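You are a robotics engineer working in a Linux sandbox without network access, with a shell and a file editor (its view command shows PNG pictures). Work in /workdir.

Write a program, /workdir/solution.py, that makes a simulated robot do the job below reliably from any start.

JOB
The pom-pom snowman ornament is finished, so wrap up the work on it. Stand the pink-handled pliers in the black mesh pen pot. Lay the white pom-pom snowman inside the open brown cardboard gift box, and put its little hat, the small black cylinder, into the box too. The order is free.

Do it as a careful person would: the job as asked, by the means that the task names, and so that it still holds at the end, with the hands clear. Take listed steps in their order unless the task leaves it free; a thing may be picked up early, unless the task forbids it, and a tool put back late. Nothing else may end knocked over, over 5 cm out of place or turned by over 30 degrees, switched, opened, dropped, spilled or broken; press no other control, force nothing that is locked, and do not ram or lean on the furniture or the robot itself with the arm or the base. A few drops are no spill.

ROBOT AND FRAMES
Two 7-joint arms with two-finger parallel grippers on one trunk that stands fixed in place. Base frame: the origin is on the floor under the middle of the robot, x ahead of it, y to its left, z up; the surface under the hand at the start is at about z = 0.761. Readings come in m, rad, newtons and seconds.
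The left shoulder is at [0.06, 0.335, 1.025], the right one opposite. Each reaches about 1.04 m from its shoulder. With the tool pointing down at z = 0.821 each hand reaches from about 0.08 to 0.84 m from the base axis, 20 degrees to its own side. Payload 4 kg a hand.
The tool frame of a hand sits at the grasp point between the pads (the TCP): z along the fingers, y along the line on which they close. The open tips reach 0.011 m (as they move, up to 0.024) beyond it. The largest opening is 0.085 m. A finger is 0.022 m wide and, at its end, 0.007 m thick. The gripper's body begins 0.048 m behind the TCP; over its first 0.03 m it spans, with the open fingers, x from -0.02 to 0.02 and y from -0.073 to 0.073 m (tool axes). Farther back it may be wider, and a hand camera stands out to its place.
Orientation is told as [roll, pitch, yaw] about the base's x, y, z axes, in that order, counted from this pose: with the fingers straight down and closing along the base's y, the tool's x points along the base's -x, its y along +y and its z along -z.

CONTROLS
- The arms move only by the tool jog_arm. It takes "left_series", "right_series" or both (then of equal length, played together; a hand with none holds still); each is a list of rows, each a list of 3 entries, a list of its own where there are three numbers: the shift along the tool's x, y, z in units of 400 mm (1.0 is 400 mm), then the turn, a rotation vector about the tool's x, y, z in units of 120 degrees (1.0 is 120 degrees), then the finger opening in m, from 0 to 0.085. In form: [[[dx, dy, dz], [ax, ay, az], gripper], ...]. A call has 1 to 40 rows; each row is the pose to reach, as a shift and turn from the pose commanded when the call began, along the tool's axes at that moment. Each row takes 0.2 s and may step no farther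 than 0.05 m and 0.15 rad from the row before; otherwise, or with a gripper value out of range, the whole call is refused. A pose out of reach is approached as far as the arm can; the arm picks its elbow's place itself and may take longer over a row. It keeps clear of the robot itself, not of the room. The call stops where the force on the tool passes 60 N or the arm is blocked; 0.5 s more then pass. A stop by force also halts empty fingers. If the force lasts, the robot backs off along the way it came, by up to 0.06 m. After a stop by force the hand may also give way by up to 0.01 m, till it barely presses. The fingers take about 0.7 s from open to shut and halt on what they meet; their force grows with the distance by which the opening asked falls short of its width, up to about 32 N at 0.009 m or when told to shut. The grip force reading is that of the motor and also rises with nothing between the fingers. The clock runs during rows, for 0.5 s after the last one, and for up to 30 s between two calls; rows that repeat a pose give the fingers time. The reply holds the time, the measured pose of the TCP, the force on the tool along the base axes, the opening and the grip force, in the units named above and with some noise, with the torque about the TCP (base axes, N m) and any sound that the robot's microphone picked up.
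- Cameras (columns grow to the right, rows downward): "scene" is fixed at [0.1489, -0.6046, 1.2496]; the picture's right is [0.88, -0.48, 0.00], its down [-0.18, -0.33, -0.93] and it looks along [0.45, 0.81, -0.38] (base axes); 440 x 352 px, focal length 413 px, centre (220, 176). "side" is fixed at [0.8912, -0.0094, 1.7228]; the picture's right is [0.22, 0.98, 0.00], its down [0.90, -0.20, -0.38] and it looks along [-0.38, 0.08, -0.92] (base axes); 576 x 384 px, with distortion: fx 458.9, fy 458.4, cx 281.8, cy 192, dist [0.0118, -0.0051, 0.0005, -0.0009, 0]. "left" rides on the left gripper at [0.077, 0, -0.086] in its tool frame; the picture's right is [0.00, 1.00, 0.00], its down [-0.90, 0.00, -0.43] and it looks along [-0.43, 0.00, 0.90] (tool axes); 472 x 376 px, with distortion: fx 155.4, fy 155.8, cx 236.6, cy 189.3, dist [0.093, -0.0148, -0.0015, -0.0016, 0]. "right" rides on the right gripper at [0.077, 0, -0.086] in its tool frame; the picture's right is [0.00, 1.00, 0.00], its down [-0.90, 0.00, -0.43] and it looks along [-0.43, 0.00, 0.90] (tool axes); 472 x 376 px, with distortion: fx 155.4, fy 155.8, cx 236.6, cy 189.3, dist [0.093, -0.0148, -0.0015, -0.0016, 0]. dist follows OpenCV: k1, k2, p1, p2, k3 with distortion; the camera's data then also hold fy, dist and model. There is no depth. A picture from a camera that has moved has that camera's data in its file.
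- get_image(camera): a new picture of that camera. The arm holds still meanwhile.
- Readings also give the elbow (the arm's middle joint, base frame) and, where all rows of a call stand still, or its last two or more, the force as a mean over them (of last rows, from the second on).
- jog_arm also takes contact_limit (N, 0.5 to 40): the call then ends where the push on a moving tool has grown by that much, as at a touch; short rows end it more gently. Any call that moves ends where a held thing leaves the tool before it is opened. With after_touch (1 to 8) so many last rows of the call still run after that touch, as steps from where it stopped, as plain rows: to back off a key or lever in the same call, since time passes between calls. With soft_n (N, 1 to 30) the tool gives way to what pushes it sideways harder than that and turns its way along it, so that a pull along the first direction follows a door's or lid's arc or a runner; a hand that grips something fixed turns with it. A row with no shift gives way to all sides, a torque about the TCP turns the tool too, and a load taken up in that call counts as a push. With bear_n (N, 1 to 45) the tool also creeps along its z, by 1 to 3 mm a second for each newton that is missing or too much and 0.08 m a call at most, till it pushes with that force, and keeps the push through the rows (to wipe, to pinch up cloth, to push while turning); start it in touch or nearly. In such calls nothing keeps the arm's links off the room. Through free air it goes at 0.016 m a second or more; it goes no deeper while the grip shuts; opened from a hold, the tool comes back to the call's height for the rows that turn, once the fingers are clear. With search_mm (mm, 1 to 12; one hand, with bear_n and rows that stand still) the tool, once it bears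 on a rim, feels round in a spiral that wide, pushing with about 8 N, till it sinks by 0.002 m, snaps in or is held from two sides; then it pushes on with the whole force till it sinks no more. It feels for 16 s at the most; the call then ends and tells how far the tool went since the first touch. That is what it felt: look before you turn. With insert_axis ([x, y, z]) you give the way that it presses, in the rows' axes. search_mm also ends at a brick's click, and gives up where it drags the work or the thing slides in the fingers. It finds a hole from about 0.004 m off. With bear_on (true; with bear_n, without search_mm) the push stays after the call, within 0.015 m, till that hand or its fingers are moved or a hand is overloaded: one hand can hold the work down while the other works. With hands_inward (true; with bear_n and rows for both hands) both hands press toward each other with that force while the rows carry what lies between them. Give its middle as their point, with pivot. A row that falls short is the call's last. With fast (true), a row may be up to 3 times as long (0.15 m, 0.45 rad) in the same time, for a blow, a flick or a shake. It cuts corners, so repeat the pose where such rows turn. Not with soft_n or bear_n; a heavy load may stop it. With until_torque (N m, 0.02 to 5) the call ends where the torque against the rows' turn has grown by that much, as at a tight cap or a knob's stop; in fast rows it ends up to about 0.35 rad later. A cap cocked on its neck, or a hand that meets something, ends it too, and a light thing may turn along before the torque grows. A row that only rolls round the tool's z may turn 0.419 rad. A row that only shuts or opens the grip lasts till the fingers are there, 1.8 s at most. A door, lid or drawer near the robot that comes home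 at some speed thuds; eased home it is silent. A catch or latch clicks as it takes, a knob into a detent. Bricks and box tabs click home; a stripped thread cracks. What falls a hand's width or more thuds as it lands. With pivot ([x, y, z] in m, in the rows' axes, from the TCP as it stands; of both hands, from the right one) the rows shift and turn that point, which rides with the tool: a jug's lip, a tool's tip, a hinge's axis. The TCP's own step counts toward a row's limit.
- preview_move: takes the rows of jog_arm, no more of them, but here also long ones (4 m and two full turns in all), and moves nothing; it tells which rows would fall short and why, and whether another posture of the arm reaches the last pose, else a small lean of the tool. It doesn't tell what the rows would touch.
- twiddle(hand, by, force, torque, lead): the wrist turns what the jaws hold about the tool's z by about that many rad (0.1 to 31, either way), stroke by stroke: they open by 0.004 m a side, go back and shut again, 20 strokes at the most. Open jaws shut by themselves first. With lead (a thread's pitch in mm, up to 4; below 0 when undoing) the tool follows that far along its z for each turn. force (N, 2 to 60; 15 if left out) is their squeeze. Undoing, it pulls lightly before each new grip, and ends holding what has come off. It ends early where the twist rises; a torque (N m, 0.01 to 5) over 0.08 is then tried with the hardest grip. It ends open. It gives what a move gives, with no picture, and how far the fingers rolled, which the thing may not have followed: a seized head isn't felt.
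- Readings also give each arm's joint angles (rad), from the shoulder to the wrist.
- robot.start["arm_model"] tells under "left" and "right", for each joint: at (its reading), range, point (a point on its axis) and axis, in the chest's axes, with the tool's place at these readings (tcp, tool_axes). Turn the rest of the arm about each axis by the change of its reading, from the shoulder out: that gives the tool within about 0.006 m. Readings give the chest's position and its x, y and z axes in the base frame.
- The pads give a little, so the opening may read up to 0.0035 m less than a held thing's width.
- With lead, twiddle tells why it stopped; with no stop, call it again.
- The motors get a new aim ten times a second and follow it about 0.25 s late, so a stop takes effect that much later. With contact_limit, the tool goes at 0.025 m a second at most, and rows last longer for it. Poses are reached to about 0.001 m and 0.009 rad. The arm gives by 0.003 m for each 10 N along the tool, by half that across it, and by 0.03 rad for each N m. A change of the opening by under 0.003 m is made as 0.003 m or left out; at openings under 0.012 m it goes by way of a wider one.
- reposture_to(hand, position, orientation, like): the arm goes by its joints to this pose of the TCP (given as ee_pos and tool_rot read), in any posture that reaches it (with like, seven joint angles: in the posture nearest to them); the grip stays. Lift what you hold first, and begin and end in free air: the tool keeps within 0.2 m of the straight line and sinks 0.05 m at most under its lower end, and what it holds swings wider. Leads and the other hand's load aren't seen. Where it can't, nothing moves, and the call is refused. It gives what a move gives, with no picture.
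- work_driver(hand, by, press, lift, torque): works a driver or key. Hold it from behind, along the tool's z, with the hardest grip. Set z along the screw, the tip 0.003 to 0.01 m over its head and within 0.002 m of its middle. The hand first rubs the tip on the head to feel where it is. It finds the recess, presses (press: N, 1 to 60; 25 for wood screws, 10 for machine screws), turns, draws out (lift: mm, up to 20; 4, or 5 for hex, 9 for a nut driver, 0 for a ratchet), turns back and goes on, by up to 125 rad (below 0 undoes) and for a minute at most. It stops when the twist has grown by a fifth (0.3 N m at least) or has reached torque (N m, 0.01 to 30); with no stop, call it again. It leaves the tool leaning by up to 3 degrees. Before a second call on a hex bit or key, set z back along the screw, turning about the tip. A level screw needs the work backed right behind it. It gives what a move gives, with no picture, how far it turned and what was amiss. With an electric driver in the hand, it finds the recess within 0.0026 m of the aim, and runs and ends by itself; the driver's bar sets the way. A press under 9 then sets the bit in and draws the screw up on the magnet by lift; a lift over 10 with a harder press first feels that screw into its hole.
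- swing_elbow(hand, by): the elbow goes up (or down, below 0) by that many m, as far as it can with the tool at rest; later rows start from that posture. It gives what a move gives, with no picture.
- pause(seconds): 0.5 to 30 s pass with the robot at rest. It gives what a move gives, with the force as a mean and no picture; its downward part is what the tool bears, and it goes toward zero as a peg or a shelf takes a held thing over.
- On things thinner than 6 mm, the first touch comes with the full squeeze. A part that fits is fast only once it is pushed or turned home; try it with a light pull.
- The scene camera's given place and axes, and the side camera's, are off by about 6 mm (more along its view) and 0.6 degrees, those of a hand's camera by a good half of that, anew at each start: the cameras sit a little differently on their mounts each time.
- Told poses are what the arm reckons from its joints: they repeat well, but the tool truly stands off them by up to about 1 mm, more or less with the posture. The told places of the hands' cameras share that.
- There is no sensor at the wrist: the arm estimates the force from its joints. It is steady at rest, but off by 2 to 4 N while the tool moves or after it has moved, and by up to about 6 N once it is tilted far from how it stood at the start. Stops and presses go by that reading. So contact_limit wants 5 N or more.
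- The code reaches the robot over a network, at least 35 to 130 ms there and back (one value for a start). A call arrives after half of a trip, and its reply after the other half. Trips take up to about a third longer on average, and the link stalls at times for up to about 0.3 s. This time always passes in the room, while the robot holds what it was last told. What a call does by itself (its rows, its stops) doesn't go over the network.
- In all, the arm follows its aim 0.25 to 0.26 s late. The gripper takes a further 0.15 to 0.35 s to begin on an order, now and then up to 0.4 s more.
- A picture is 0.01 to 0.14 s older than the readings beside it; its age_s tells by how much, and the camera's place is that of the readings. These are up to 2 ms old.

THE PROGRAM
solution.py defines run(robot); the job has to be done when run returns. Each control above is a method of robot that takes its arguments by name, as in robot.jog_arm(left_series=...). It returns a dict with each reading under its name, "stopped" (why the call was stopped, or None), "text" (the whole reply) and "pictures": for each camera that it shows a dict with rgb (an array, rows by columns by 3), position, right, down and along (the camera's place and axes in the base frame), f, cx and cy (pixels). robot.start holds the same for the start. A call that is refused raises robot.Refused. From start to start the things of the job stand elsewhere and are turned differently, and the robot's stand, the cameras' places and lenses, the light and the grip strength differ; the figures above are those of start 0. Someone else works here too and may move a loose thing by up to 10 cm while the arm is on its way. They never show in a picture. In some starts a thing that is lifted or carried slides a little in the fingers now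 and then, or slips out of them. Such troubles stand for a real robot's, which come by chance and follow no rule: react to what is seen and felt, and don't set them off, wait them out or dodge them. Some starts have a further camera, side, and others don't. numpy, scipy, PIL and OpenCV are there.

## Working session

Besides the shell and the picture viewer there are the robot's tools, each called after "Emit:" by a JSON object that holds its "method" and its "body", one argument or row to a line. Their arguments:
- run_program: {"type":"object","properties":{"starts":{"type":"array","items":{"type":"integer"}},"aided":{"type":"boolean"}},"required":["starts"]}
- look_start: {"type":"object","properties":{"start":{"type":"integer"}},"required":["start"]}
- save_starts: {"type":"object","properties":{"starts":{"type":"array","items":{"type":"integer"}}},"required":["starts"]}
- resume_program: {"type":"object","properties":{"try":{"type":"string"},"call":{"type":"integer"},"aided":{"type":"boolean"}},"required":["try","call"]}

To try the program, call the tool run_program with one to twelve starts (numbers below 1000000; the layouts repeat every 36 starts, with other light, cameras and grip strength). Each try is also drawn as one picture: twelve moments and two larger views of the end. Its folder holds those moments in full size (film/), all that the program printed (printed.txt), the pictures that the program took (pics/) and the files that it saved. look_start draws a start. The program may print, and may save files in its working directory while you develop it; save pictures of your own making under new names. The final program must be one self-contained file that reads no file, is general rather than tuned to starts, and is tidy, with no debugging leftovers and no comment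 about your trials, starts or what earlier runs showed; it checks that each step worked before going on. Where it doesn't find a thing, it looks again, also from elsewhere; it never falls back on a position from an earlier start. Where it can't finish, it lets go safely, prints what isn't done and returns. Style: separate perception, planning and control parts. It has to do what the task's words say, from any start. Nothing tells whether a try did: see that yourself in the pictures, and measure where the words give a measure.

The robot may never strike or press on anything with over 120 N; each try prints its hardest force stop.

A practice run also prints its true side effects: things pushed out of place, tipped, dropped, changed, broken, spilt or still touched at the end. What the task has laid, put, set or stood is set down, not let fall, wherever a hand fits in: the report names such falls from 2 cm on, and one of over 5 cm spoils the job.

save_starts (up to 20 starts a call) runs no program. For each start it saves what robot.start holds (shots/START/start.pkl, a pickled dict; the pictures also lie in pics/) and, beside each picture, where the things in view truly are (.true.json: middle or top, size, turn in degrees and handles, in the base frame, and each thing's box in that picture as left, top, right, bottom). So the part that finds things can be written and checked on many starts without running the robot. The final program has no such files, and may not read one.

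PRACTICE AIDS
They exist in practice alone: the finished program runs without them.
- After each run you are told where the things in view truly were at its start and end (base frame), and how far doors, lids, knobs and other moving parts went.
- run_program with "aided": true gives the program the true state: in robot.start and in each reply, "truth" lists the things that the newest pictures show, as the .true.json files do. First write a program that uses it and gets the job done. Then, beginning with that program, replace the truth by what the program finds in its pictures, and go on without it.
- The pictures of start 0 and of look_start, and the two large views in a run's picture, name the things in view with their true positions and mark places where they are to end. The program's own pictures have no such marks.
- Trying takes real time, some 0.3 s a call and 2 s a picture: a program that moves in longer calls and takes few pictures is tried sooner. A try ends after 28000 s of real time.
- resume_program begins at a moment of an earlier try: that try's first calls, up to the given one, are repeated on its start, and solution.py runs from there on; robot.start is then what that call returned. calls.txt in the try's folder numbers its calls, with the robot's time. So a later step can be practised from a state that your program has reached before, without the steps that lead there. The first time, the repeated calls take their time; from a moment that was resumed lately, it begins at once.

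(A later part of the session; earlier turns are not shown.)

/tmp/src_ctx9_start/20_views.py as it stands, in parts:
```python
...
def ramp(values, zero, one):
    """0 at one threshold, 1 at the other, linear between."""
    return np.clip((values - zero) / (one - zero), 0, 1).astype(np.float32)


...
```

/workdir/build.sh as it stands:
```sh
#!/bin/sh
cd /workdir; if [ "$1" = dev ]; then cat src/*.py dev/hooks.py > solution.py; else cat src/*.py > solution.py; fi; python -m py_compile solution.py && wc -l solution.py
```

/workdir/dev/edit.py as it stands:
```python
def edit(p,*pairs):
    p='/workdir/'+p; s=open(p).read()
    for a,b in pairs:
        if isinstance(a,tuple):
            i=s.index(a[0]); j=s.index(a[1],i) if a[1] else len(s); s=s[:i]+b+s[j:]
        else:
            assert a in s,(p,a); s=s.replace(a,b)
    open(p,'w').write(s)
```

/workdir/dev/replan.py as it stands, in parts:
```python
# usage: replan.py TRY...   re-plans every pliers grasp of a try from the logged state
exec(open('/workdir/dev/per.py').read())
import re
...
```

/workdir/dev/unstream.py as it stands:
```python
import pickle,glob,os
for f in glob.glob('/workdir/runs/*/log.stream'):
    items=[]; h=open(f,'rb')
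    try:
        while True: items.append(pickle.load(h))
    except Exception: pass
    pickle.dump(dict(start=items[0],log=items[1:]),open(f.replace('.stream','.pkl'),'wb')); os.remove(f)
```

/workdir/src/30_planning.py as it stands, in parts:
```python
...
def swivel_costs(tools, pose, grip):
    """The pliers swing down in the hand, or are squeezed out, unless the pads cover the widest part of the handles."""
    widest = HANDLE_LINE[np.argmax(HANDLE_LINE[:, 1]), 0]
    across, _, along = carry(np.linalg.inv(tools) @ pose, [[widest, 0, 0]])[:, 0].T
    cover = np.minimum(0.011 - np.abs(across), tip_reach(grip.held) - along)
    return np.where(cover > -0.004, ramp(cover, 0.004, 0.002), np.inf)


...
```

```bash
cd /workdir && python - <<'E'
import sys; sys.path.insert(0,'/workdir/dev')
from edit import edit
edit('src/30_planning.py',
('ramp(cover, 0.004, 0.002), np.inf)','(np.maximum(0.004 - cover, 0) / 0.0018) ** 2, np.inf)'))
E
(time python dev/replan.py 044_start302 036_start266 029_start192 043_start286 032_start214 021_start177 039_start275 030_start203 039_start274) > /tmp/r1.txt 2>&1 &
(time python dev/replan.py 032_start193 029_start194 036_start264 044_start300 032_start198 035_start259 020_start116 020_start120 044_start296 044_start297 044_start299 044_start301) > /tmp/r2.txt 2>&1; wait; cat /tmp/r1.txt /tmp/r2.txt
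```

```text
044_start302 31 cover 4.5 left ready 70 held 53 at 115 slope 0 way +1 
044_start302 36 cover 1.6 left ready 70 held 53 at 112 slope 21 way +1 
044_start302 41 cover 1.6 left ready 70 held 53 at 112 slope 21 way +1 
044_start302 47 cover 5.0 left ready 70 held 53 at 113 slope -14 way +1 
036_start266 27 cover 4.5 left ready 63 held 53 at 115 slope 0 way +1 
036_start266 32 cover 4.5 left ready 70 held 53 at 115 slope 0 way +1 
029_start192 27 cover 5.0 left ready 63 held 53 at 110 slope 7 way +1 
029_start192 32 cover 5.0 left ready 70 held 53 at 110 slope 7 way +1 
043_start286 35 None | table: cover -62.8 left ready 40 held 20 at 32 slope -14 way +1
043_start286 40 None | table: cover 4.4 left ready 70 held 53 at 116 slope -28 way +1
043_start286 45 None | table: cover 4.4 left ready 70 held 53 at 116 slope -28 way +1
043_start286 51 cover 4.5 left ready 70 held 53 at 115 slope 0 way +1 
032_start214 27 None | table: cover -62.8 left ready 40 held 20 at 32 slope -14 way +1
032_start214 46 cover 3.8 left ready 70 held 53 at 116 slope -7 way +1 
032_start214 52 cover 4.5 left ready 70 held 53 at 115 slope 0 way +1 
021_start177 27 cover -1.8 right ready 70 held 53 at 122 slope -21 way +1 
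021_start177 32 cover -1.8 right ready 70 held 53 at 122 slope -21 way +1 
021_start177 38 cover 4.5 right ready 70 held 53 at 115 slope 0 way +1 
039_start275 27 cover 3.0 left ready 70 held 53 at 108 slope 21 way +1 
030_start203 27 cover 3.0 left ready 70 held 53 at 108 slope 21 way +1 
039_start274 25 cover 3.0 left ready 70 held 53 at 108 slope 21 way +1 
039_start274 30 cover 3.8 left ready 70 held 53 at 109 slope 14 way +1 

real	1m49.801s
user	1m46.538s
sys	0m1.859s
032_start193 25 cover 4.5 left ready 70 held 53 at 115 slope -0 way +1 
032_start193 30 cover 4.5 left ready 70 held 53 at 114 slope 7 way +1 
029_start194 27 cover 4.5 left ready 70 held 53 at 115 slope 0 way +1 
029_start194 33 cover 5.6 left ready 70 held 53 at 115 slope 18 way +1 
036_start264 27 cover 4.5 left ready 63 held 53 at 115 slope 0 way +1 
044_start300 27 cover 4.5 left ready 70 held 53 at 115 slope 0 way +1 
032_start198 32 None | table: cover -60.4 left ready 40 held 20 at 37 slope -7 way +1
032_start198 39 None | table: cover -61.5 left ready 40 held 20 at 36 slope 0 way +1
035_start259 39 cover 4.5 left ready 70 held 53 at 115 slope 0 way +1 
035_start259 45 cover 2.8 left ready 70 held 53 at 117 slope -14 way +1 
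020_start116 27 cover 4.5 left ready 70 held 53 at 114 slope 7 way +1 
020_start116 32 cover 4.5 left ready 70 held 53 at 115 slope 0 way +1 
020_start120 27 cover 4.5 left ready 70 held 53 at 115 slope -0 way +1 
044_start296 32 cover 4.5 left ready 70 held 53 at 114 slope 7 way +1 
044_start296 37 cover 4.5 left ready 70 held 53 at 114 slope 7 way +1 
044_start297 27 cover 5.0 left ready 63 held 53 at 110 slope 7 way +1 
044_start299 27 cover 4.5 left ready 70 held 53 at 115 slope 0 way +1 
044_start301 25 cover 4.5 left ready 70 held 53 at 115 slope 0 way +1 
044_start301 30 cover 4.5 left ready 70 held 53 at 115 slope -0 way +1 
044_start301 35 cover 4.5 left ready 70 held 53 at 115 slope 0 way +1 

real	2m8.157s
user	2m7.764s
sys	0m2.382s
```

```bash
cd /workdir && ./build.sh dev && awk 'length>120' src/*.py
```

```text
2053 solution.py
```

Emit:
{"method": "run_program", "body": {
  "starts": [302,336,337,338,372,374,322,342,321,332,311,310]
}}

```text
start 302: the program ran to its end; ended at 210 s after 131 calls; force stops 0; side effects: none; picture: runs/045_start302/film.png
truly, at the start (base frame, m): cutting pliers middle [0.733, 0.067, 0.767], turned -5.0 degrees; pen pot middle [0.814, 0.214, 0.81], turned -150.0 degrees; pom-pom snowman middle [0.685, -0.178, 0.784]; gift box top [0.724, -0.073, 0.766], turned 30.0 degrees; toy hat crown middle [0.56, -0.155, 0.772], turned -44.0 degrees; gift box middle [0.724, -0.074, 0.797], turned 30.0 degrees; checked ribbon middle [0.557, 0.147, 0.766], its own corners [[0.548, 0.173, 0.763], [0.525, 0.095, 0.761], [0.526, 0.095, 0.77], [0.548, 0.173, 0.772]], 37% lying open; ribbon spool middle [0.564, 0.15, 0.767], turned -24.0 degrees; grey second winding arch middle [0.613, 0.237, 0.769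], turned to 0.0 degrees (shut 0.0, open 120.0); pipe cleaner middle [0.627, 0.158, 0.769]; pom-pom maker middle [0.619, 0.25, 0.771], turned -15.0 degrees; grey first winding arch middle [0.624, 0.262, 0.769], turned to -0.0 degrees (shut 0.0, open 120.0); brown second winding arch middle [0.626, 0.293, 0.769], turned to -0.0 degrees (shut 0.0, open 120.0); pom-pom maker middle [0.642, 0.297, 0.771], turned -70.0 degrees; brown first winding arch middle [0.658, 0.3, 0.769], turned to 0.0 degrees (shut 0.0, open 120.0); pipe cleaner middle [0.676, 0.05, 0.764]
truly, at the end (base frame, m): cutting pliers middle [0.825, 0.205, 0.835], turned -154.0 degrees; pen pot middle [0.814, 0.214, 0.81], turned -150.0 degrees; pom-pom snowman middle [0.717, -0.075, 0.791]; gift box top [0.724, -0.073, 0.766], turned 30.0 degrees; toy hat crown middle [0.746, -0.091, 0.776], turned 70.0 degrees; gift box middle [0.724, -0.074, 0.797], turned 30.0 degrees
truly, parts that move: grey second winding arch turns from 0 (shut) to 120 (open) degrees: 0 at the start, 0 to 0 on the way, 0 at the end; grey first winding arch turns from 0 (shut) to 120 (open) degrees: -0 at the start, -0 to -0 on the way, -0 at the end; brown second winding arch turns from 0 (shut) to 120 (open) degrees: -0 at the start, -0 to -0 on the way, -0 at the end; brown first winding arch turns from 0 (shut) to 120 (open) degrees: 0 at the start, 0 to 0 on the way, 0 at the end; pliers handle turns from 0 (shut) to 38 (open) degrees: 0.1 at the start, -0 to 0.1 on the way, -0 at the end; glue gun trigger turns from 0 (shut) to 16 (open) degrees: -0 at the start, -0 to -0 on the way, -0 at the end; wire stand turns from 0 (shut) to 100 (open) degrees: -0 at the start, -0 to -0 on the way, -0 at the end; heat switch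 slides from 0 (shut) to 5 (open) mm: -0 at the start, -0 to -0 on the way, -0 at the end
Setback with the hat: the cameras show the hat out of place.
Done: the hat into the box.
Done: the snowman into the box.
Done: the pliers into the pot.
t 210 looks 43 cpu 50 mem 234

start 336: the program ran to its end; ended at 193 s after 117 calls; force stops 0; side effects: none; picture: runs/045_start336/film.png
truly, at the start (base frame, m): cutting pliers middle [0.625, 0.25, 0.766], turned 46.0 degrees; pen pot middle [0.897, -0.019, 0.81], turned -139.0 degrees; pom-pom snowman middle [0.536, -0.151, 0.784]; gift box top [0.656, -0.136, 0.765], turned 122.0 degrees; toy hat crown middle [0.493, -0.043, 0.772], turned -158.0 degrees; gift box middle [0.656, -0.136, 0.796], turned 122.0 degrees; glue gun middle [0.494, -0.222, 0.81], turned 3.0 degrees; glue gun trigger middle [0.479, -0.223, 0.791], turned to -0.0 degrees (shut 0.0, open 16.0); drip tile middle [0.572, -0.23, 0.763], turned -87.0 degrees
truly, at the end (base frame, m): cutting pliers middle [0.885, -0.023, 0.834], turned -39.0 degrees; pen pot middle [0.898, -0.019, 0.81], turned -139.0 degrees; pom-pom snowman middle [0.645, -0.126, 0.791]; gift box top [0.656, -0.136, 0.765], turned 122.0 degrees; toy hat crown middle [0.684, -0.136, 0.776], turned -123.0 degrees; gift box middle [0.656, -0.136, 0.796], turned 122.0 degrees
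truly, parts that move: glue gun trigger turns from 0 (shut) to 16 (open) degrees: -0 at the start, -0 to -0 on the way, -0 at the end; pliers handle turns from 0 (shut) to 38 (open) degrees: -0 at the start, -0 to -0 on the way, 0 at the end; grey second winding arch turns from 0 (shut) to 120 (open) degrees: 0 at the start, 0 to 0 on the way, 0 at the end; grey first winding arch turns from 0 (shut) to 120 (open) degrees: -0 at the start, -0 to -0 on the way, -0 at the end; brown second winding arch turns from 0 (shut) to 120 (open) degrees: -0 at the start, -0 to -0 on the way, -0 at the end; wire stand turns from 0 (shut) to 100 (open) degrees: -0 at the start, -0 to -0 on the way, -0 at the end; heat switch slides from 0 (shut) to 5 (open) mm: -0 at the start, -0 to -0 on the way, -0 at the end; brown first winding arch turns from 0 (shut) to 120 (open) degrees: 0 at the start, 0 to 0 on the way, 0 at the end
Done: the hat into the box.
Done: the snowman into the box.
Done: the pliers into the pot.
t 193 looks 38 cpu 51 mem 222

start 337: the program ran to its end; ended at 159 s after 108 calls; force stops 0; side effects: none; picture: runs/045_start337/film.png
truly, at the start (base frame, m): cutting pliers middle [0.399, 0.563, 0.766], turned 127.0 degrees; pen pot middle [0.668, 0.77, 0.81], turned -87.0 degrees; pom-pom snowman middle [0.535, 0.372, 0.784]; gift box top [0.607, 0.467, 0.765], turned -4.0 degrees; toy hat crown middle [0.464, 0.458, 0.772], turned 93.0 degrees; gift box middle [0.607, 0.467, 0.796], turned -4.0 degrees; glue gun middle [0.556, 0.292, 0.81], turned 48.0 degrees; glue gun trigger middle [0.547, 0.281, 0.791], turned to -0.0 degrees (shut 0.0, open 16.0); pliers handle middle [0.415, 0.578, 0.766], turned to -0.0 degrees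 (shut 0.0, open 38.0)
truly, at the end (base frame, m): cutting pliers middle [0.689, 0.777, 0.843], turned -120.0 degrees; pen pot middle [0.668, 0.77, 0.81], turned -87.0 degrees; pom-pom snowman middle [0.616, 0.463, 0.79]; gift box top [0.607, 0.466, 0.765], turned -4.0 degrees; toy hat crown middle [0.598, 0.492, 0.776], turned 48.0 degrees; gift box middle [0.607, 0.466, 0.796], turned -4.0 degrees
truly, parts that move: glue gun trigger turns from 0 (shut) to 16 (open) degrees: -0 at the start, -0 to -0 on the way, -0 at the end; pliers handle turns from 0 (shut) to 38 (open) degrees: -0 at the start, -0 to -0 on the way, 0 at the end; grey second winding arch turns from 0 (shut) to 120 (open) degrees: 0 at the start, 0 to 0 on the way, 0 at the end; grey first winding arch turns from 0 (shut) to 120 (open) degrees: -0 at the start, -0 to -0 on the way, -0 at the end; wire stand turns from 0 (shut) to 100 (open) degrees: -0 at the start, -0 to -0 on the way, -0 at the end; heat switch slides from 0 (shut) to 5 (open) mm: -0 at the start, -0 to -0 on the way, -0 at the end; brown first winding arch turns from 0 (shut) to 120 (open) degrees: 0 at the start, 0 to 0 on the way, 0 at the end; brown second winding arch turns from 0 (shut) to 120 (open) degrees: -0 at the start, -0 to -0 on the way, -0 at the end
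Done: the hat into the box.
Done: the snowman into the box.
Done: the pliers into the pot.
t 158 looks 36 cpu 44 mem 233

start 338: the program ran to its end; ended at 224 s after 141 calls; force stops 0; side effects: none; picture: runs/045_start338/film.png
truly, at the start (base frame, m): cutting pliers middle [0.733, 0.067, 0.767], turned -5.0 degrees; pen pot middle [0.814, 0.214, 0.81], turned -150.0 degrees; pom-pom snowman middle [0.685, -0.178, 0.784]; gift box top [0.724, -0.073, 0.766], turned 30.0 degrees; toy hat crown middle [0.56, -0.155, 0.772], turned -44.0 degrees; gift box middle [0.724, -0.073, 0.797], turned 30.0 degrees; checked ribbon middle [0.557, 0.147, 0.766], its own corners [[0.548, 0.173, 0.763], [0.525, 0.095, 0.761], [0.526, 0.095, 0.77], [0.548, 0.173, 0.772]], 37% lying open; ribbon spool middle [0.564, 0.15, 0.767], turned -24.0 degrees; grey second winding arch middle [0.613, 0.237, 0.769], turned to 0.0 degrees (shut 0.0, open 120.0); pipe cleaner middle [0.627, 0.158, 0.769]; pom-pom maker middle [0.619, 0.25, 0.771], turned -15.0 degrees; grey first winding arch middle [0.624, 0.262, 0.769], turned to -0.0 degrees (shut 0.0, open 120.0); brown second winding arch middle [0.626, 0.293, 0.769], turned to -0.0 degrees (shut 0.0, open 120.0); pom-pom maker middle [0.642, 0.297, 0.771], turned -70.0 degrees; glue gun middle [0.706, -0.258, 0.81], turned 48.0 degrees; glue gun trigger middle [0.697, -0.269, 0.791], turned to -0.0 degrees (shut 0.0, open 16.0)
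truly, at the end (base frame, m): cutting pliers middle [0.835, 0.218, 0.842], turned 171.0 degrees; pen pot middle [0.814, 0.214, 0.81], turned -150.0 degrees; pom-pom snowman middle [0.721, -0.074, 0.791]; gift box top [0.724, -0.073, 0.766], turned 30.0 degrees; toy hat crown middle [0.757, -0.085, 0.776], turned -36.0 degrees; gift box middle [0.724, -0.074, 0.797], turned 30.0 degrees
truly, parts that move: grey second winding arch turns from 0 (shut) to 120 (open) degrees: 0 at the start, 0 to 0 on the way, 0 at the end; grey first winding arch turns from 0 (shut) to 120 (open) degrees: -0 at the start, -0 to -0 on the way, -0 at the end; brown second winding arch turns from 0 (shut) to 120 (open) degrees: -0 at the start, -0 to -0 on the way, -0 at the end; glue gun trigger turns from 0 (shut) to 16 (open) degrees: -0 at the start, -0 to -0 on the way, -0 at the end; brown first winding arch turns from 0 (shut) to 120 (open) degrees: 0 at the start, 0 to 0 on the way, 0 at the end; pliers handle turns from 0 (shut) to 38 (open) degrees: 0.1 at the start, -0 to 1.5 on the way, 1.5 at the end; wire stand turns from 0 (shut) to 100 (open) degrees: -0 at the start, -0 to -0 on the way, -0 at the end; heat switch slides from 0 (shut) to 5 (open) mm: -0 at the start, -0 to -0 on the way, -0 at the end
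Setback with the snowman: the cameras show the snowman out of place.
Setback with the pliers: the left hand did not get through (stopped in row 5 (left hand): the held thing left the tool; the commanded pose is now the measured one).
Done: the hat into the box.
Done: the snowman into the box.
Done: the pliers into the pot.
t 224 looks 45 cpu 58 mem 245

start 372: the program ran to its end; ended at 248 s after 167 calls; force stops 0; side effects: none; picture: runs/045_start372/film.png
truly, at the start (base frame, m): cutting pliers middle [0.625, 0.25, 0.766], turned 46.0 degrees; pen pot middle [0.897, -0.019, 0.81], turned -139.0 degrees; pom-pom snowman middle [0.536, -0.151, 0.784]; gift box top [0.655, -0.136, 0.765], turned 122.0 degrees; toy hat crown middle [0.493, -0.043, 0.772], turned -158.0 degrees; gift box middle [0.655, -0.136, 0.796], turned 122.0 degrees; glue gun middle [0.494, -0.223, 0.81], turned 3.0 degrees; glue gun trigger middle [0.479, -0.223, 0.791], turned to -0.0 degrees (shut 0.0, open 16.0); drip tile middle [0.572, -0.23, 0.763], turned -87.0 degrees
truly, at the end (base frame, m): cutting pliers middle [0.912, -0.033, 0.842], turned -179.0 degrees; pen pot middle [0.897, -0.019, 0.81], turned -139.0 degrees; pom-pom snowman middle [0.654, -0.142, 0.789]; gift box top [0.655, -0.136, 0.765], turned 122.0 degrees; toy hat crown middle [0.681, -0.136, 0.776], turned 147.0 degrees; gift box middle [0.655, -0.136, 0.796], turned 122.0 degrees
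truly, parts that move: glue gun trigger turns from 0 (shut) to 16 (open) degrees: -0 at the start, -0 to -0 on the way, -0 at the end; pliers handle turns from 0 (shut) to 38 (open) degrees: -0 at the start, -0 to -0 on the way, -0 at the end; grey second winding arch turns from 0 (shut) to 120 (open) degrees: 0 at the start, 0 to 0 on the way, 0 at the end; grey first winding arch turns from 0 (shut) to 120 (open) degrees: -0 at the start, -0 to -0 on the way, -0 at the end; brown second winding arch turns from 0 (shut) to 120 (open) degrees: -0 at the start, -0 to -0 on the way, -0 at the end; wire stand turns from 0 (shut) to 100 (open) degrees: -0 at the start, -0 to -0 on the way, -0 at the end; heat switch slides from 0 (shut) to 5 (open) mm: -0 at the start, -0 to -0 on the way, -0 at the end; brown first winding arch turns from 0 (shut) to 120 (open) degrees: 0 at the start, 0 to 0 on the way, 0 at the end
Setback with the hat: the cameras show the hat out of place.
Setback with the hat: the fingers no longer hold the hat as they did.
Setback with the hat: the right hand did not get through (stopped in row 6 (right hand): the held thing left the tool; the commanded pose is now the measured one).
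Done: the hat into the box.
Done: the snowman into the box.
Done: the pliers into the pot.
t 248 looks 54 cpu 76 mem 266

start 374: the program ran to its end; ended at 198 s after 139 calls; force stops 0; side effects: none; picture: runs/045_start374/film.png
truly, at the start (base frame, m): cutting pliers middle [0.733, 0.067, 0.767], turned -5.0 degrees; pen pot middle [0.814, 0.214, 0.81], turned -150.0 degrees; pom-pom snowman middle [0.685, -0.178, 0.784]; gift box top [0.724, -0.073, 0.766], turned 30.0 degrees; toy hat crown middle [0.56, -0.155, 0.772], turned -44.0 degrees; gift box middle [0.724, -0.074, 0.797], turned 30.0 degrees; checked ribbon middle [0.557, 0.147, 0.766], its own corners [[0.548, 0.173, 0.763], [0.525, 0.095, 0.761], [0.526, 0.095, 0.77], [0.548, 0.173, 0.772]], 37% lying open; ribbon spool middle [0.564, 0.15, 0.767], turned -24.0 degrees; glue gun middle [0.706, -0.258, 0.81], turned 48.0 degrees; glue gun trigger middle [0.696, -0.269, 0.791], turned to -0.0 degrees (shut 0.0, open 16.0); grey second winding arch middle [0.613, 0.237, 0.769], turned to 0.0 degrees (shut 0.0, open 120.0); pom-pom maker middle [0.619, 0.25, 0.771], turned -15.0 degrees; pipe cleaner middle [0.627, 0.158, 0.769]; grey first winding arch middle [0.624, 0.262, 0.769], turned to -0.0 degrees (shut 0.0, open 120.0)
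truly, at the end (base frame, m): cutting pliers middle [0.829, 0.203, 0.841], turned -168.0 degrees; pen pot middle [0.814, 0.214, 0.81], turned -150.0 degrees; pom-pom snowman middle [0.728, -0.073, 0.791]; gift box top [0.724, -0.073, 0.766], turned 30.0 degrees; toy hat crown middle [0.727, -0.046, 0.777], turned -104.0 degrees; gift box middle [0.724, -0.072, 0.797], turned 30.0 degrees
truly, parts that move: glue gun trigger turns from 0 (shut) to 16 (open) degrees: -0 at the start, -0 to -0 on the way, -0 at the end; grey second winding arch turns from 0 (shut) to 120 (open) degrees: 0 at the start, 0 to 0 on the way, 0 at the end; grey first winding arch turns from 0 (shut) to 120 (open) degrees: -0 at the start, -0 to -0 on the way, -0 at the end; brown second winding arch turns from 0 (shut) to 120 (open) degrees: -0 at the start, -0 to -0 on the way, -0 at the end; brown first winding arch turns from 0 (shut) to 120 (open) degrees: 0 at the start, 0 to 0 on the way, 0 at the end; pliers handle turns from 0 (shut) to 38 (open) degrees: 0.1 at the start, -0 to 0.1 on the way, -0 at the end; wire stand turns from 0 (shut) to 100 (open) degrees: -0 at the start, -0 to -0 on the way, -0 at the end; heat switch slides from 0 (shut) to 5 (open) mm: -0 at the start, -0 to -0 on the way, -0 at the end
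Setback with the hat: the right hand did not get through (stopped in row 4 (right hand): the held thing left the tool; the commanded pose is now the measured one).
Done: the hat into the box.
Done: the snowman into the box.
Done: the pliers into the pot.
t 198 looks 45 cpu 50 mem 237

start 322: the program ran to its end; ended at 247 s after 170 calls; force stops 0; side effects: none; picture: runs/045_start322/film.png
truly, at the start (base frame, m): cutting pliers middle [0.776, 0.227, 0.766], turned -176.0 degrees; pen pot middle [0.776, 0.143, 0.81], turned 2.0 degrees; pom-pom snowman middle [0.685, -0.178, 0.784]; gift box top [0.727, -0.08, 0.765], turned 175.0 degrees; toy hat crown middle [0.517, -0.162, 0.772], turned 61.0 degrees; gift box middle [0.727, -0.08, 0.796], turned 175.0 degrees; hot glue stick middle [0.489, 0.642, 0.767], turned -89.0 degrees; hot glue stick middle [0.502, 0.645, 0.767], turned -91.0 degrees; hot glue stick middle [0.514, 0.649, 0.767], turned -90.0 degrees; glue stick tray middle [0.52, 0.645, 0.768], turned -90.0 degrees; hot glue stick middle [0.526, 0.646, 0.767], turned -91.0 degrees; hot glue stick middle [0.539, 0.649, 0.767], turned -89.0 degrees; clothes peg leg middle [0.531, 0.442, 0.766], turned to -0.0 degrees (shut 0.0, open 13.0); hot glue stick middle [0.551, 0.643, 0.767], turned -91.0 degrees; clothes peg middle [0.538, 0.444, 0.766], turned -104.0 degrees; glue gun middle [0.706, -0.258, 0.81], turned 48.0 degrees
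truly, at the end (base frame, m): cutting pliers middle [0.793, 0.131, 0.843], turned 176.0 degrees; pen pot middle [0.776, 0.143, 0.81], turned 2.0 degrees; pom-pom snowman middle [0.729, -0.084, 0.789]; gift box top [0.727, -0.08, 0.765], turned 175.0 degrees; toy hat crown middle [0.743, -0.058, 0.776], turned -31.0 degrees; gift box middle [0.727, -0.08, 0.796], turned 175.0 degrees
truly, parts that move: clothes peg leg turns from 0 (shut) to 13 (open) degrees: -0 at the start, -0 to -0 on the way, -0 at the end; clothes peg leg turns from 0 (shut) to 13 (open) degrees: -0 at the start, -0 to -0 on the way, -0 at the end; clothes peg leg turns from 0 (shut) to 13 (open) degrees: -0 at the start, -0 to -0 on the way, -0 at the end; brown second winding arch turns from 0 (shut) to 120 (open) degrees: -0 at the start, -0 to -0 on the way, -0 at the end; grey first winding arch turns from 0 (shut) to 120 (open) degrees: -0 at the start, -0 to -0 on the way, -0 at the end; brown first winding arch turns from 0 (shut) to 120 (open) degrees: 0 at the start, 0 to 0 on the way, 0 at the end; grey second winding arch turns from 0 (shut) to 120 (open) degrees: 0 at the start, 0 to 0 on the way, 0 at the end; glue gun trigger turns from 0 (shut) to 16 (open) degrees: -0 at the start, -0 to -0 on the way, -0 at the end
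Setback with the pliers: the left hand did not get through (stopped in row 7 (left hand): the held thing left the tool; the commanded pose is now the measured one).
Setback with the pliers: the left hand did not get through (stopped in row 4 (left hand): the held thing left the tool; the commanded pose is now the measured one).
Setback with the pliers: the pliers had to be moved to a better place first.
Done: the hat into the box.
Done: the snowman into the box.
Done: the pliers into the pot.
t 247 looks 54 cpu 66 mem 265

start 342: the program ran to its end; ended at 234 s after 138 calls; force stops 0; side effects: none; picture: runs/045_start342/film.png
truly, at the start (base frame, m): cutting pliers middle [0.775, 0.247, 0.766], turned -140.0 degrees; pen pot middle [0.998, -0.049, 0.81], turned 96.0 degrees; pom-pom snowman middle [0.642, -0.186, 0.784]; gift box top [0.732, -0.147, 0.766], turned 154.0 degrees; toy hat crown middle [0.53, -0.079, 0.772], turned -112.0 degrees; gift box middle [0.732, -0.147, 0.797], turned 154.0 degrees
truly, at the end (base frame, m): cutting pliers middle [1.018, -0.051, 0.842], turned -156.0 degrees; pen pot middle [0.998, -0.049, 0.81], turned 96.0 degrees; pom-pom snowman middle [0.722, -0.137, 0.801]; gift box top [0.733, -0.146, 0.766], turned 154.0 degrees; gift box middle [0.734, -0.147, 0.797], turned 154.0 degrees
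truly, parts that move: pliers handle turns from 0 (shut) to 38 (open) degrees: 0 at the start, 0 to 0 on the way, 0 at the end; grey second winding arch turns from 0 (shut) to 120 (open) degrees: 0 at the start, 0 to 0 on the way, 0 at the end; glue gun trigger turns from 0 (shut) to 16 (open) degrees: -0 at the start, -0 to -0 on the way, -0 at the end; wire stand turns from 0 (shut) to 100 (open) degrees: -0 at the start, -0 to -0 on the way, -0 at the end; heat switch slides from 0 (shut) to 5 (open) mm: -0 at the start, -0 to -0 on the way, -0 at the end; grey first winding arch turns from 0 (shut) to 120 (open) degrees: -0 at the start, -0 to -0 on the way, -0 at the end; brown second winding arch turns from 0 (shut) to 120 (open) degrees: -0 at the start, -0 to -0 on the way, -0 at the end; brown first winding arch turns from 0 (shut) to 120 (open) degrees: 0 at the start, 0 to 0 on the way, 0 at the end
Setback with the pliers: the pliers had to be moved to a better place first.
Done: the hat into the box.
Done: the snowman into the box.
Done: the pliers into the pot.
t 234 looks 44 cpu 63 mem 238

start 321: the program ran to its end; ended at 178 s after 116 calls; force stops 0; side effects: none; picture: runs/045_start321/film.png
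truly, at the start (base frame, m): cutting pliers middle [0.852, -0.051, 0.769], turned 42.0 degrees; pen pot middle [0.993, -0.129, 0.81], turned -11.0 degrees; pom-pom snowman middle [0.606, -0.221, 0.784]; gift box top [0.728, -0.177, 0.765], turned -45.0 degrees; toy hat crown middle [0.509, -0.218, 0.772], turned 179.0 degrees; gift box middle [0.728, -0.177, 0.796], turned -45.0 degrees; glue gun middle [0.564, -0.293, 0.81], turned 3.0 degrees; wire stand middle [0.6, -0.292, 0.767], turned to -0.0 degrees (shut 0.0, open 100.0); drip tile middle [0.643, -0.301, 0.763], turned -87.0 degrees
truly, at the end (base frame, m): cutting pliers middle [1.008, -0.14, 0.842], turned 170.0 degrees; pen pot middle [0.993, -0.128, 0.81], turned -11.0 degrees; pom-pom snowman middle [0.721, -0.172, 0.79]; gift box top [0.728, -0.177, 0.765], turned -45.0 degrees; toy hat crown middle [0.756, -0.166, 0.776], turned -55.0 degrees; gift box middle [0.728, -0.177, 0.796], turned -45.0 degrees
truly, parts that move: wire stand turns from 0 (shut) to 100 (open) degrees: -0 at the start, -0 to -0 on the way, -0 at the end; grey second winding arch turns from 0 (shut) to 120 (open) degrees: 0 at the start, 0 to 0 on the way, 0 at the end; grey first winding arch turns from 0 (shut) to 120 (open) degrees: -0 at the start, -0 to -0 on the way, -0 at the end; pliers handle turns from 0 (shut) to 38 (open) degrees: 0 at the start, 0 to 2 on the way, 2 at the end; heat switch slides from 0 (shut) to 5 (open) mm: -0 at the start, -0 to -0 on the way, -0 at the end; glue gun trigger turns from 0 (shut) to 16 (open) degrees: -0 at the start, -0 to -0 on the way, -0 at the end; brown first winding arch turns from 0 (shut) to 120 (open) degrees: 0 at the start, 0 to 0 on the way, 0 at the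 end
Done: the hat into the box.
Done: the snowman into the box.
Done: the pliers into the pot.
t 178 looks 38 cpu 48 mem 224

start 332: the program ran to its end; ended at 198 s after 133 calls; force stops 0; side effects: none; picture: runs/045_start332/film.png
truly, at the start (base frame, m): cutting pliers middle [0.551, 0.026, 0.766], turned 173.0 degrees; pen pot middle [0.82, 0.181, 0.81], turned -53.0 degrees; pom-pom snowman middle [0.685, -0.178, 0.784]; gift box top [0.74, -0.06, 0.765], turned 0.0 degrees; toy hat crown middle [0.529, -0.115, 0.772], turned 150.0 degrees; gift box middle [0.74, -0.06, 0.796], turned 0.0 degrees; checked ribbon middle [0.557, 0.147, 0.766], its own corners [[0.548, 0.173, 0.763], [0.525, 0.095, 0.761], [0.526, 0.095, 0.77], [0.548, 0.173, 0.772]], 36% lying open; ribbon spool middle [0.564, 0.15, 0.767], turned -24.0 degrees; pliers handle middle [0.552, 0.048, 0.766], turned to -0.0 degrees (shut 0.0, open 38.0); grey second winding arch middle [0.613, 0.237, 0.769], turned to 0.0 degrees (shut 0.0, open 120.0); pom-pom maker middle [0.619, 0.25, 0.771], turned -15.0 degrees; pipe cleaner middle [0.629, 0.155, 0.763]; grey first winding arch middle [0.624, 0.262, 0.769], turned to -0.0 degrees (shut 0.0, open 120.0); brown second winding arch middle [0.626, 0.293, 0.769], turned to -0.0 degrees (shut 0.0, open 120.0); pom-pom maker middle [0.642, 0.297, 0.771], turned -70.0 degrees; brown first winding arch middle [0.658, 0.3, 0.769], turned to 0.0 degrees (shut 0.0, open 120.0)
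truly, at the end (base frame, m): cutting pliers middle [0.838, 0.168, 0.843], turned 173.0 degrees; pen pot middle [0.82, 0.181, 0.81], turned -53.0 degrees; pom-pom snowman middle [0.728, -0.063, 0.794]; gift box top [0.74, -0.06, 0.765], turned 0.0 degrees; toy hat crown middle [0.755, -0.036, 0.776], turned 61.0 degrees; gift box middle [0.74, -0.06, 0.796], turned 0.0 degrees
truly, parts that move: pliers handle turns from 0 (shut) to 38 (open) degrees: -0 at the start, -0 to -0 on the way, 0 at the end; grey second winding arch turns from 0 (shut) to 120 (open) degrees: 0 at the start, 0 to 0 on the way, 0 at the end; grey first winding arch turns from 0 (shut) to 120 (open) degrees: -0 at the start, -0 to -0 on the way, -0 at the end; brown second winding arch turns from 0 (shut) to 120 (open) degrees: -0 at the start, -0 to -0 on the way, -0 at the end; brown first winding arch turns from 0 (shut) to 120 (open) degrees: 0 at the start, 0 to 0 on the way, 0 at the end; wire stand turns from 0 (shut) to 100 (open) degrees: -0 at the start, -0 to -0 on the way, -0 at the end; heat switch slides from 0 (shut) to 5 (open) mm: -0 at the start, -0 to -0 on the way, -0 at the end; glue gun trigger turns from 0 (shut) to 16 (open) degrees: -0 at the start, -0 to -0 on the way, -0 at the end
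Setback with the pliers: the left hand did not get through (stopped in row 3 (left hand): the held thing left the tool; the commanded pose is now the measured one).
Done: the hat into the box.
Done: the snowman into the box.
Done: the pliers into the pot.
t 198 looks 43 cpu 53 mem 235

start 311: the program ran to its end; ended at 186 s after 117 calls; force stops 0; side effects: none; picture: runs/045_start311/film.png
truly, at the start (base frame, m): cutting pliers middle [0.279, 0.403, 0.766], turned 94.0 degrees; pen pot middle [0.609, 0.599, 0.81], turned 82.0 degrees; pom-pom snowman middle [0.485, 0.222, 0.784]; gift box top [0.518, 0.333, 0.765], turned 175.0 degrees; toy hat crown middle [0.405, 0.307, 0.772], turned 45.0 degrees; gift box middle [0.518, 0.333, 0.796], turned 175.0 degrees; glue gun middle [0.506, 0.142, 0.81], turned 48.0 degrees; glue gun trigger middle [0.497, 0.131, 0.791], turned to -0.0 degrees (shut 0.0, open 16.0); drip tile middle [0.567, 0.192, 0.763], turned -42.0 degrees; ribbon spool middle [0.364, 0.55, 0.767], turned -24.0 degrees; checked ribbon middle [0.357, 0.547, 0.766], its own corners [[0.348, 0.573, 0.763], [0.325, 0.495, 0.761], [0.326, 0.495, 0.77], [0.348, 0.573, 0.772]], 36% lying open; pipe cleaner middle [0.429, 0.555, 0.763]; grey second winding arch middle [0.413, 0.637, 0.769], turned to 0.0 degrees (shut 0.0, open 120.0); pom-pom maker middle [0.419, 0.65, 0.771], turned -15.0 degrees; grey first winding arch middle [0.424, 0.662, 0.769], turned to -0.0 degrees (shut 0.0, open 120.0); brown second winding arch middle [0.426, 0.693, 0.769], turned to -0.0 degrees (shut 0.0, open 120.0)
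truly, at the end (base frame, m): cutting pliers middle [0.629, 0.597, 0.843], turned -149.0 degrees; pen pot middle [0.609, 0.599, 0.81], turned 82.0 degrees; pom-pom snowman middle [0.504, 0.33, 0.791]; gift box top [0.518, 0.332, 0.765], turned 175.0 degrees; toy hat crown middle [0.529, 0.358, 0.776], turned -57.0 degrees; gift box middle [0.518, 0.332, 0.796], turned 175.0 degrees
truly, parts that move: glue gun trigger turns from 0 (shut) to 16 (open) degrees: -0 at the start, -0 to -0 on the way, -0 at the end; grey second winding arch turns from 0 (shut) to 120 (open) degrees: 0 at the start, 0 to 0 on the way, 0 at the end; grey first winding arch turns from 0 (shut) to 120 (open) degrees: -0 at the start, -0 to -0 on the way, -0 at the end; brown second winding arch turns from 0 (shut) to 120 (open) degrees: -0 at the start, -0 to -0 on the way, -0 at the end; brown first winding arch turns from 0 (shut) to 120 (open) degrees: 0 at the start, 0 to 0 on the way, 0 at the end; wire stand turns from 0 (shut) to 100 (open) degrees: -0 at the start, -0 to -0 on the way, -0 at the end; pliers handle turns from 0 (shut) to 38 (open) degrees: -0 at the start, -0 to 2 on the way, 2 at the end; heat switch slides from 0 (shut) to 5 (open) mm: -0 at the start, -0 to -0 on the way, -0 at the end
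Done: the hat into the box.
Done: the snowman into the box.
Done: the pliers into the pot.
t 186 looks 38 cpu 50 mem 222

start 310: the program ran to its end; ended at 159 s after 116 calls; force stops 0; side effects: none; picture: runs/045_start310/film.png
truly, at the start (base frame, m): cutting pliers middle [0.817, 0.104, 0.768], turned -8.0 degrees; pen pot middle [0.94, 0.024, 0.81], turned 92.0 degrees; pom-pom snowman middle [0.571, -0.115, 0.784]; gift box top [0.702, -0.292, 0.765], turned -167.0 degrees; toy hat crown middle [0.417, -0.081, 0.772], turned -112.0 degrees; gift box middle [0.702, -0.292, 0.796], turned -167.0 degrees; glue gun middle [0.529, -0.187, 0.81], turned 3.0 degrees; drip tile middle [0.607, -0.195, 0.763], turned -87.0 degrees
truly, at the end (base frame, m): cutting pliers middle [0.945, 0.014, 0.834], turned 163.0 degrees; pen pot middle [0.94, 0.024, 0.81], turned 92.0 degrees; pom-pom snowman middle [0.708, -0.294, 0.789]; gift box top [0.702, -0.292, 0.765], turned -167.0 degrees; toy hat crown middle [0.715, -0.267, 0.776], turned 152.0 degrees; gift box middle [0.702, -0.292, 0.796], turned -167.0 degrees
truly, parts that move: heat switch slides from 0 (shut) to 5 (open) mm: -0 at the start, -0 to -0 on the way, -0 at the end; wire stand turns from 0 (shut) to 100 (open) degrees: -0 at the start, -0 to -0 on the way, -0 at the end; glue gun trigger turns from 0 (shut) to 16 (open) degrees: -0 at the start, -0 to -0 on the way, -0 at the end; pliers handle turns from 0 (shut) to 38 (open) degrees: 0.2 at the start, -0 to 0.2 on the way, 0 at the end; grey second winding arch turns from 0 (shut) to 120 (open) degrees: 0 at the start, 0 to 0 on the way, 0 at the end; grey first winding arch turns from 0 (shut) to 120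 (open) degrees: -0 at the start, -0 to -0 on the way, -0 at the end; brown first winding arch turns from 0 (shut) to 120 (open) degrees: 0 at the start, 0 to 0 on the way, 0 at the end
Setback with the pliers: the cameras show the pot out of place.
Done: the hat into the box.
Done: the snowman into the box.
Done: the pliers into the pot.
t 159 looks 38 cpu 44 mem 233
```

```bash
cd /workdir && python dev/brief.py 045 >/dev/null 2>&1; cat dev/ends.py; python dev/ends.py 045_start342:0.734,-0.147 044_start305:0.728,-0.035 044_start306:0.735,-0.145; grep -n "search hat\|search snowman" runs/045_start342/calls.log runs/044_start305/calls.log
```

```text
# usage: ends.py TRY:x,y ...  the last pictures that look down into the box at x,y
import sys,glob,json,numpy as np,cv2
sys.path.insert(0,'/workdir/dev')
from common import save,tile,label
ims=[]
for a in sys.argv[1:]:
    run,xy=a.split(':'); P=np.array([*map(float,xy.split(',')),0.785]); got=[]
    for f in sorted(glob.glob(f'/workdir/runs/{run}/pics/*.json')):
        c=json.load(open(f)); d=P-c['position']; l=np.array([c['right'],c['down'],c['along']])@d
        if l[2]<0.05 or -d[2]/np.linalg.norm(d)<0.88 or 'side' in f: continue
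        u=l[:2]/l[2]*c['f']+[c['cx'],c['cy']]
        im=cv2.imread(f[:-4]+'png')[...,::-1]
        if not(20<u[0]<im.shape[1]-20 and 20<u[1]<im.shape[0]-20): continue
        r=0.11*c['f']/l[2]; k=160/r
        got.append(label(cv2.warpAffine(im,np.array([[k,0,160-k*u[0]],[0,k,160-k*u[1]]]),(320,320),flags=cv2.INTER_CUBIC),run[4:]+' '+f.split('/')[-1][:-5]))
    ims+=got[-4:]
save('a.png',tile(ims,4))
runs/045_start342/calls.log:17:      search snowman 12 views ([646, -188, 787], 'tilt', 0, 'agree 0.73', '') true [0, 0, 0]
runs/045_start342/calls.log:18:      search hat 12 views ([531, -78, 772], 'tilt', 0, 'agree 0.78', '') true [0, 0, 0]
runs/045_start342/calls.log:48:      search hat 3 views ([757, -134, 776], 'tilt', 0, 'agree 0.89', 'stowed') true [0, 0, 0]
runs/045_start342/calls.log:78:      search snowman 3 views ([724, -131, 791], 'tilt', 0, 'agree 0.67', 'stowed') true [0, 0, 0]
runs/044_start305/calls.log:17:      search snowman 12 views ([610, -84, 787], 'tilt', 0, 'agree 0.80', '') true [0, 0, 0]
runs/044_start305/calls.log:18:      search hat 12 views ([482, -89, 772], 'tilt', 0, 'agree 0.79', '') true [0, 0, 0]
runs/044_start305/calls.log:34:      search hat 3 views ([455, -101, 772], 'tilt', 0, 'agree 0.84', '') true [0, 0, 0]
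runs/044_start305/calls.log:64:      search hat 3 views ([760, -35, 776], 'tilt', 0, 'agree 0.93', 'stowed') true [0, 0, 0]
runs/044_start305/calls.log:94:      search snowman 3 views ([734, -35, 791], 'tilt', 0, 'agree 0.69', 'stowed') true [0, 0, 0]
```

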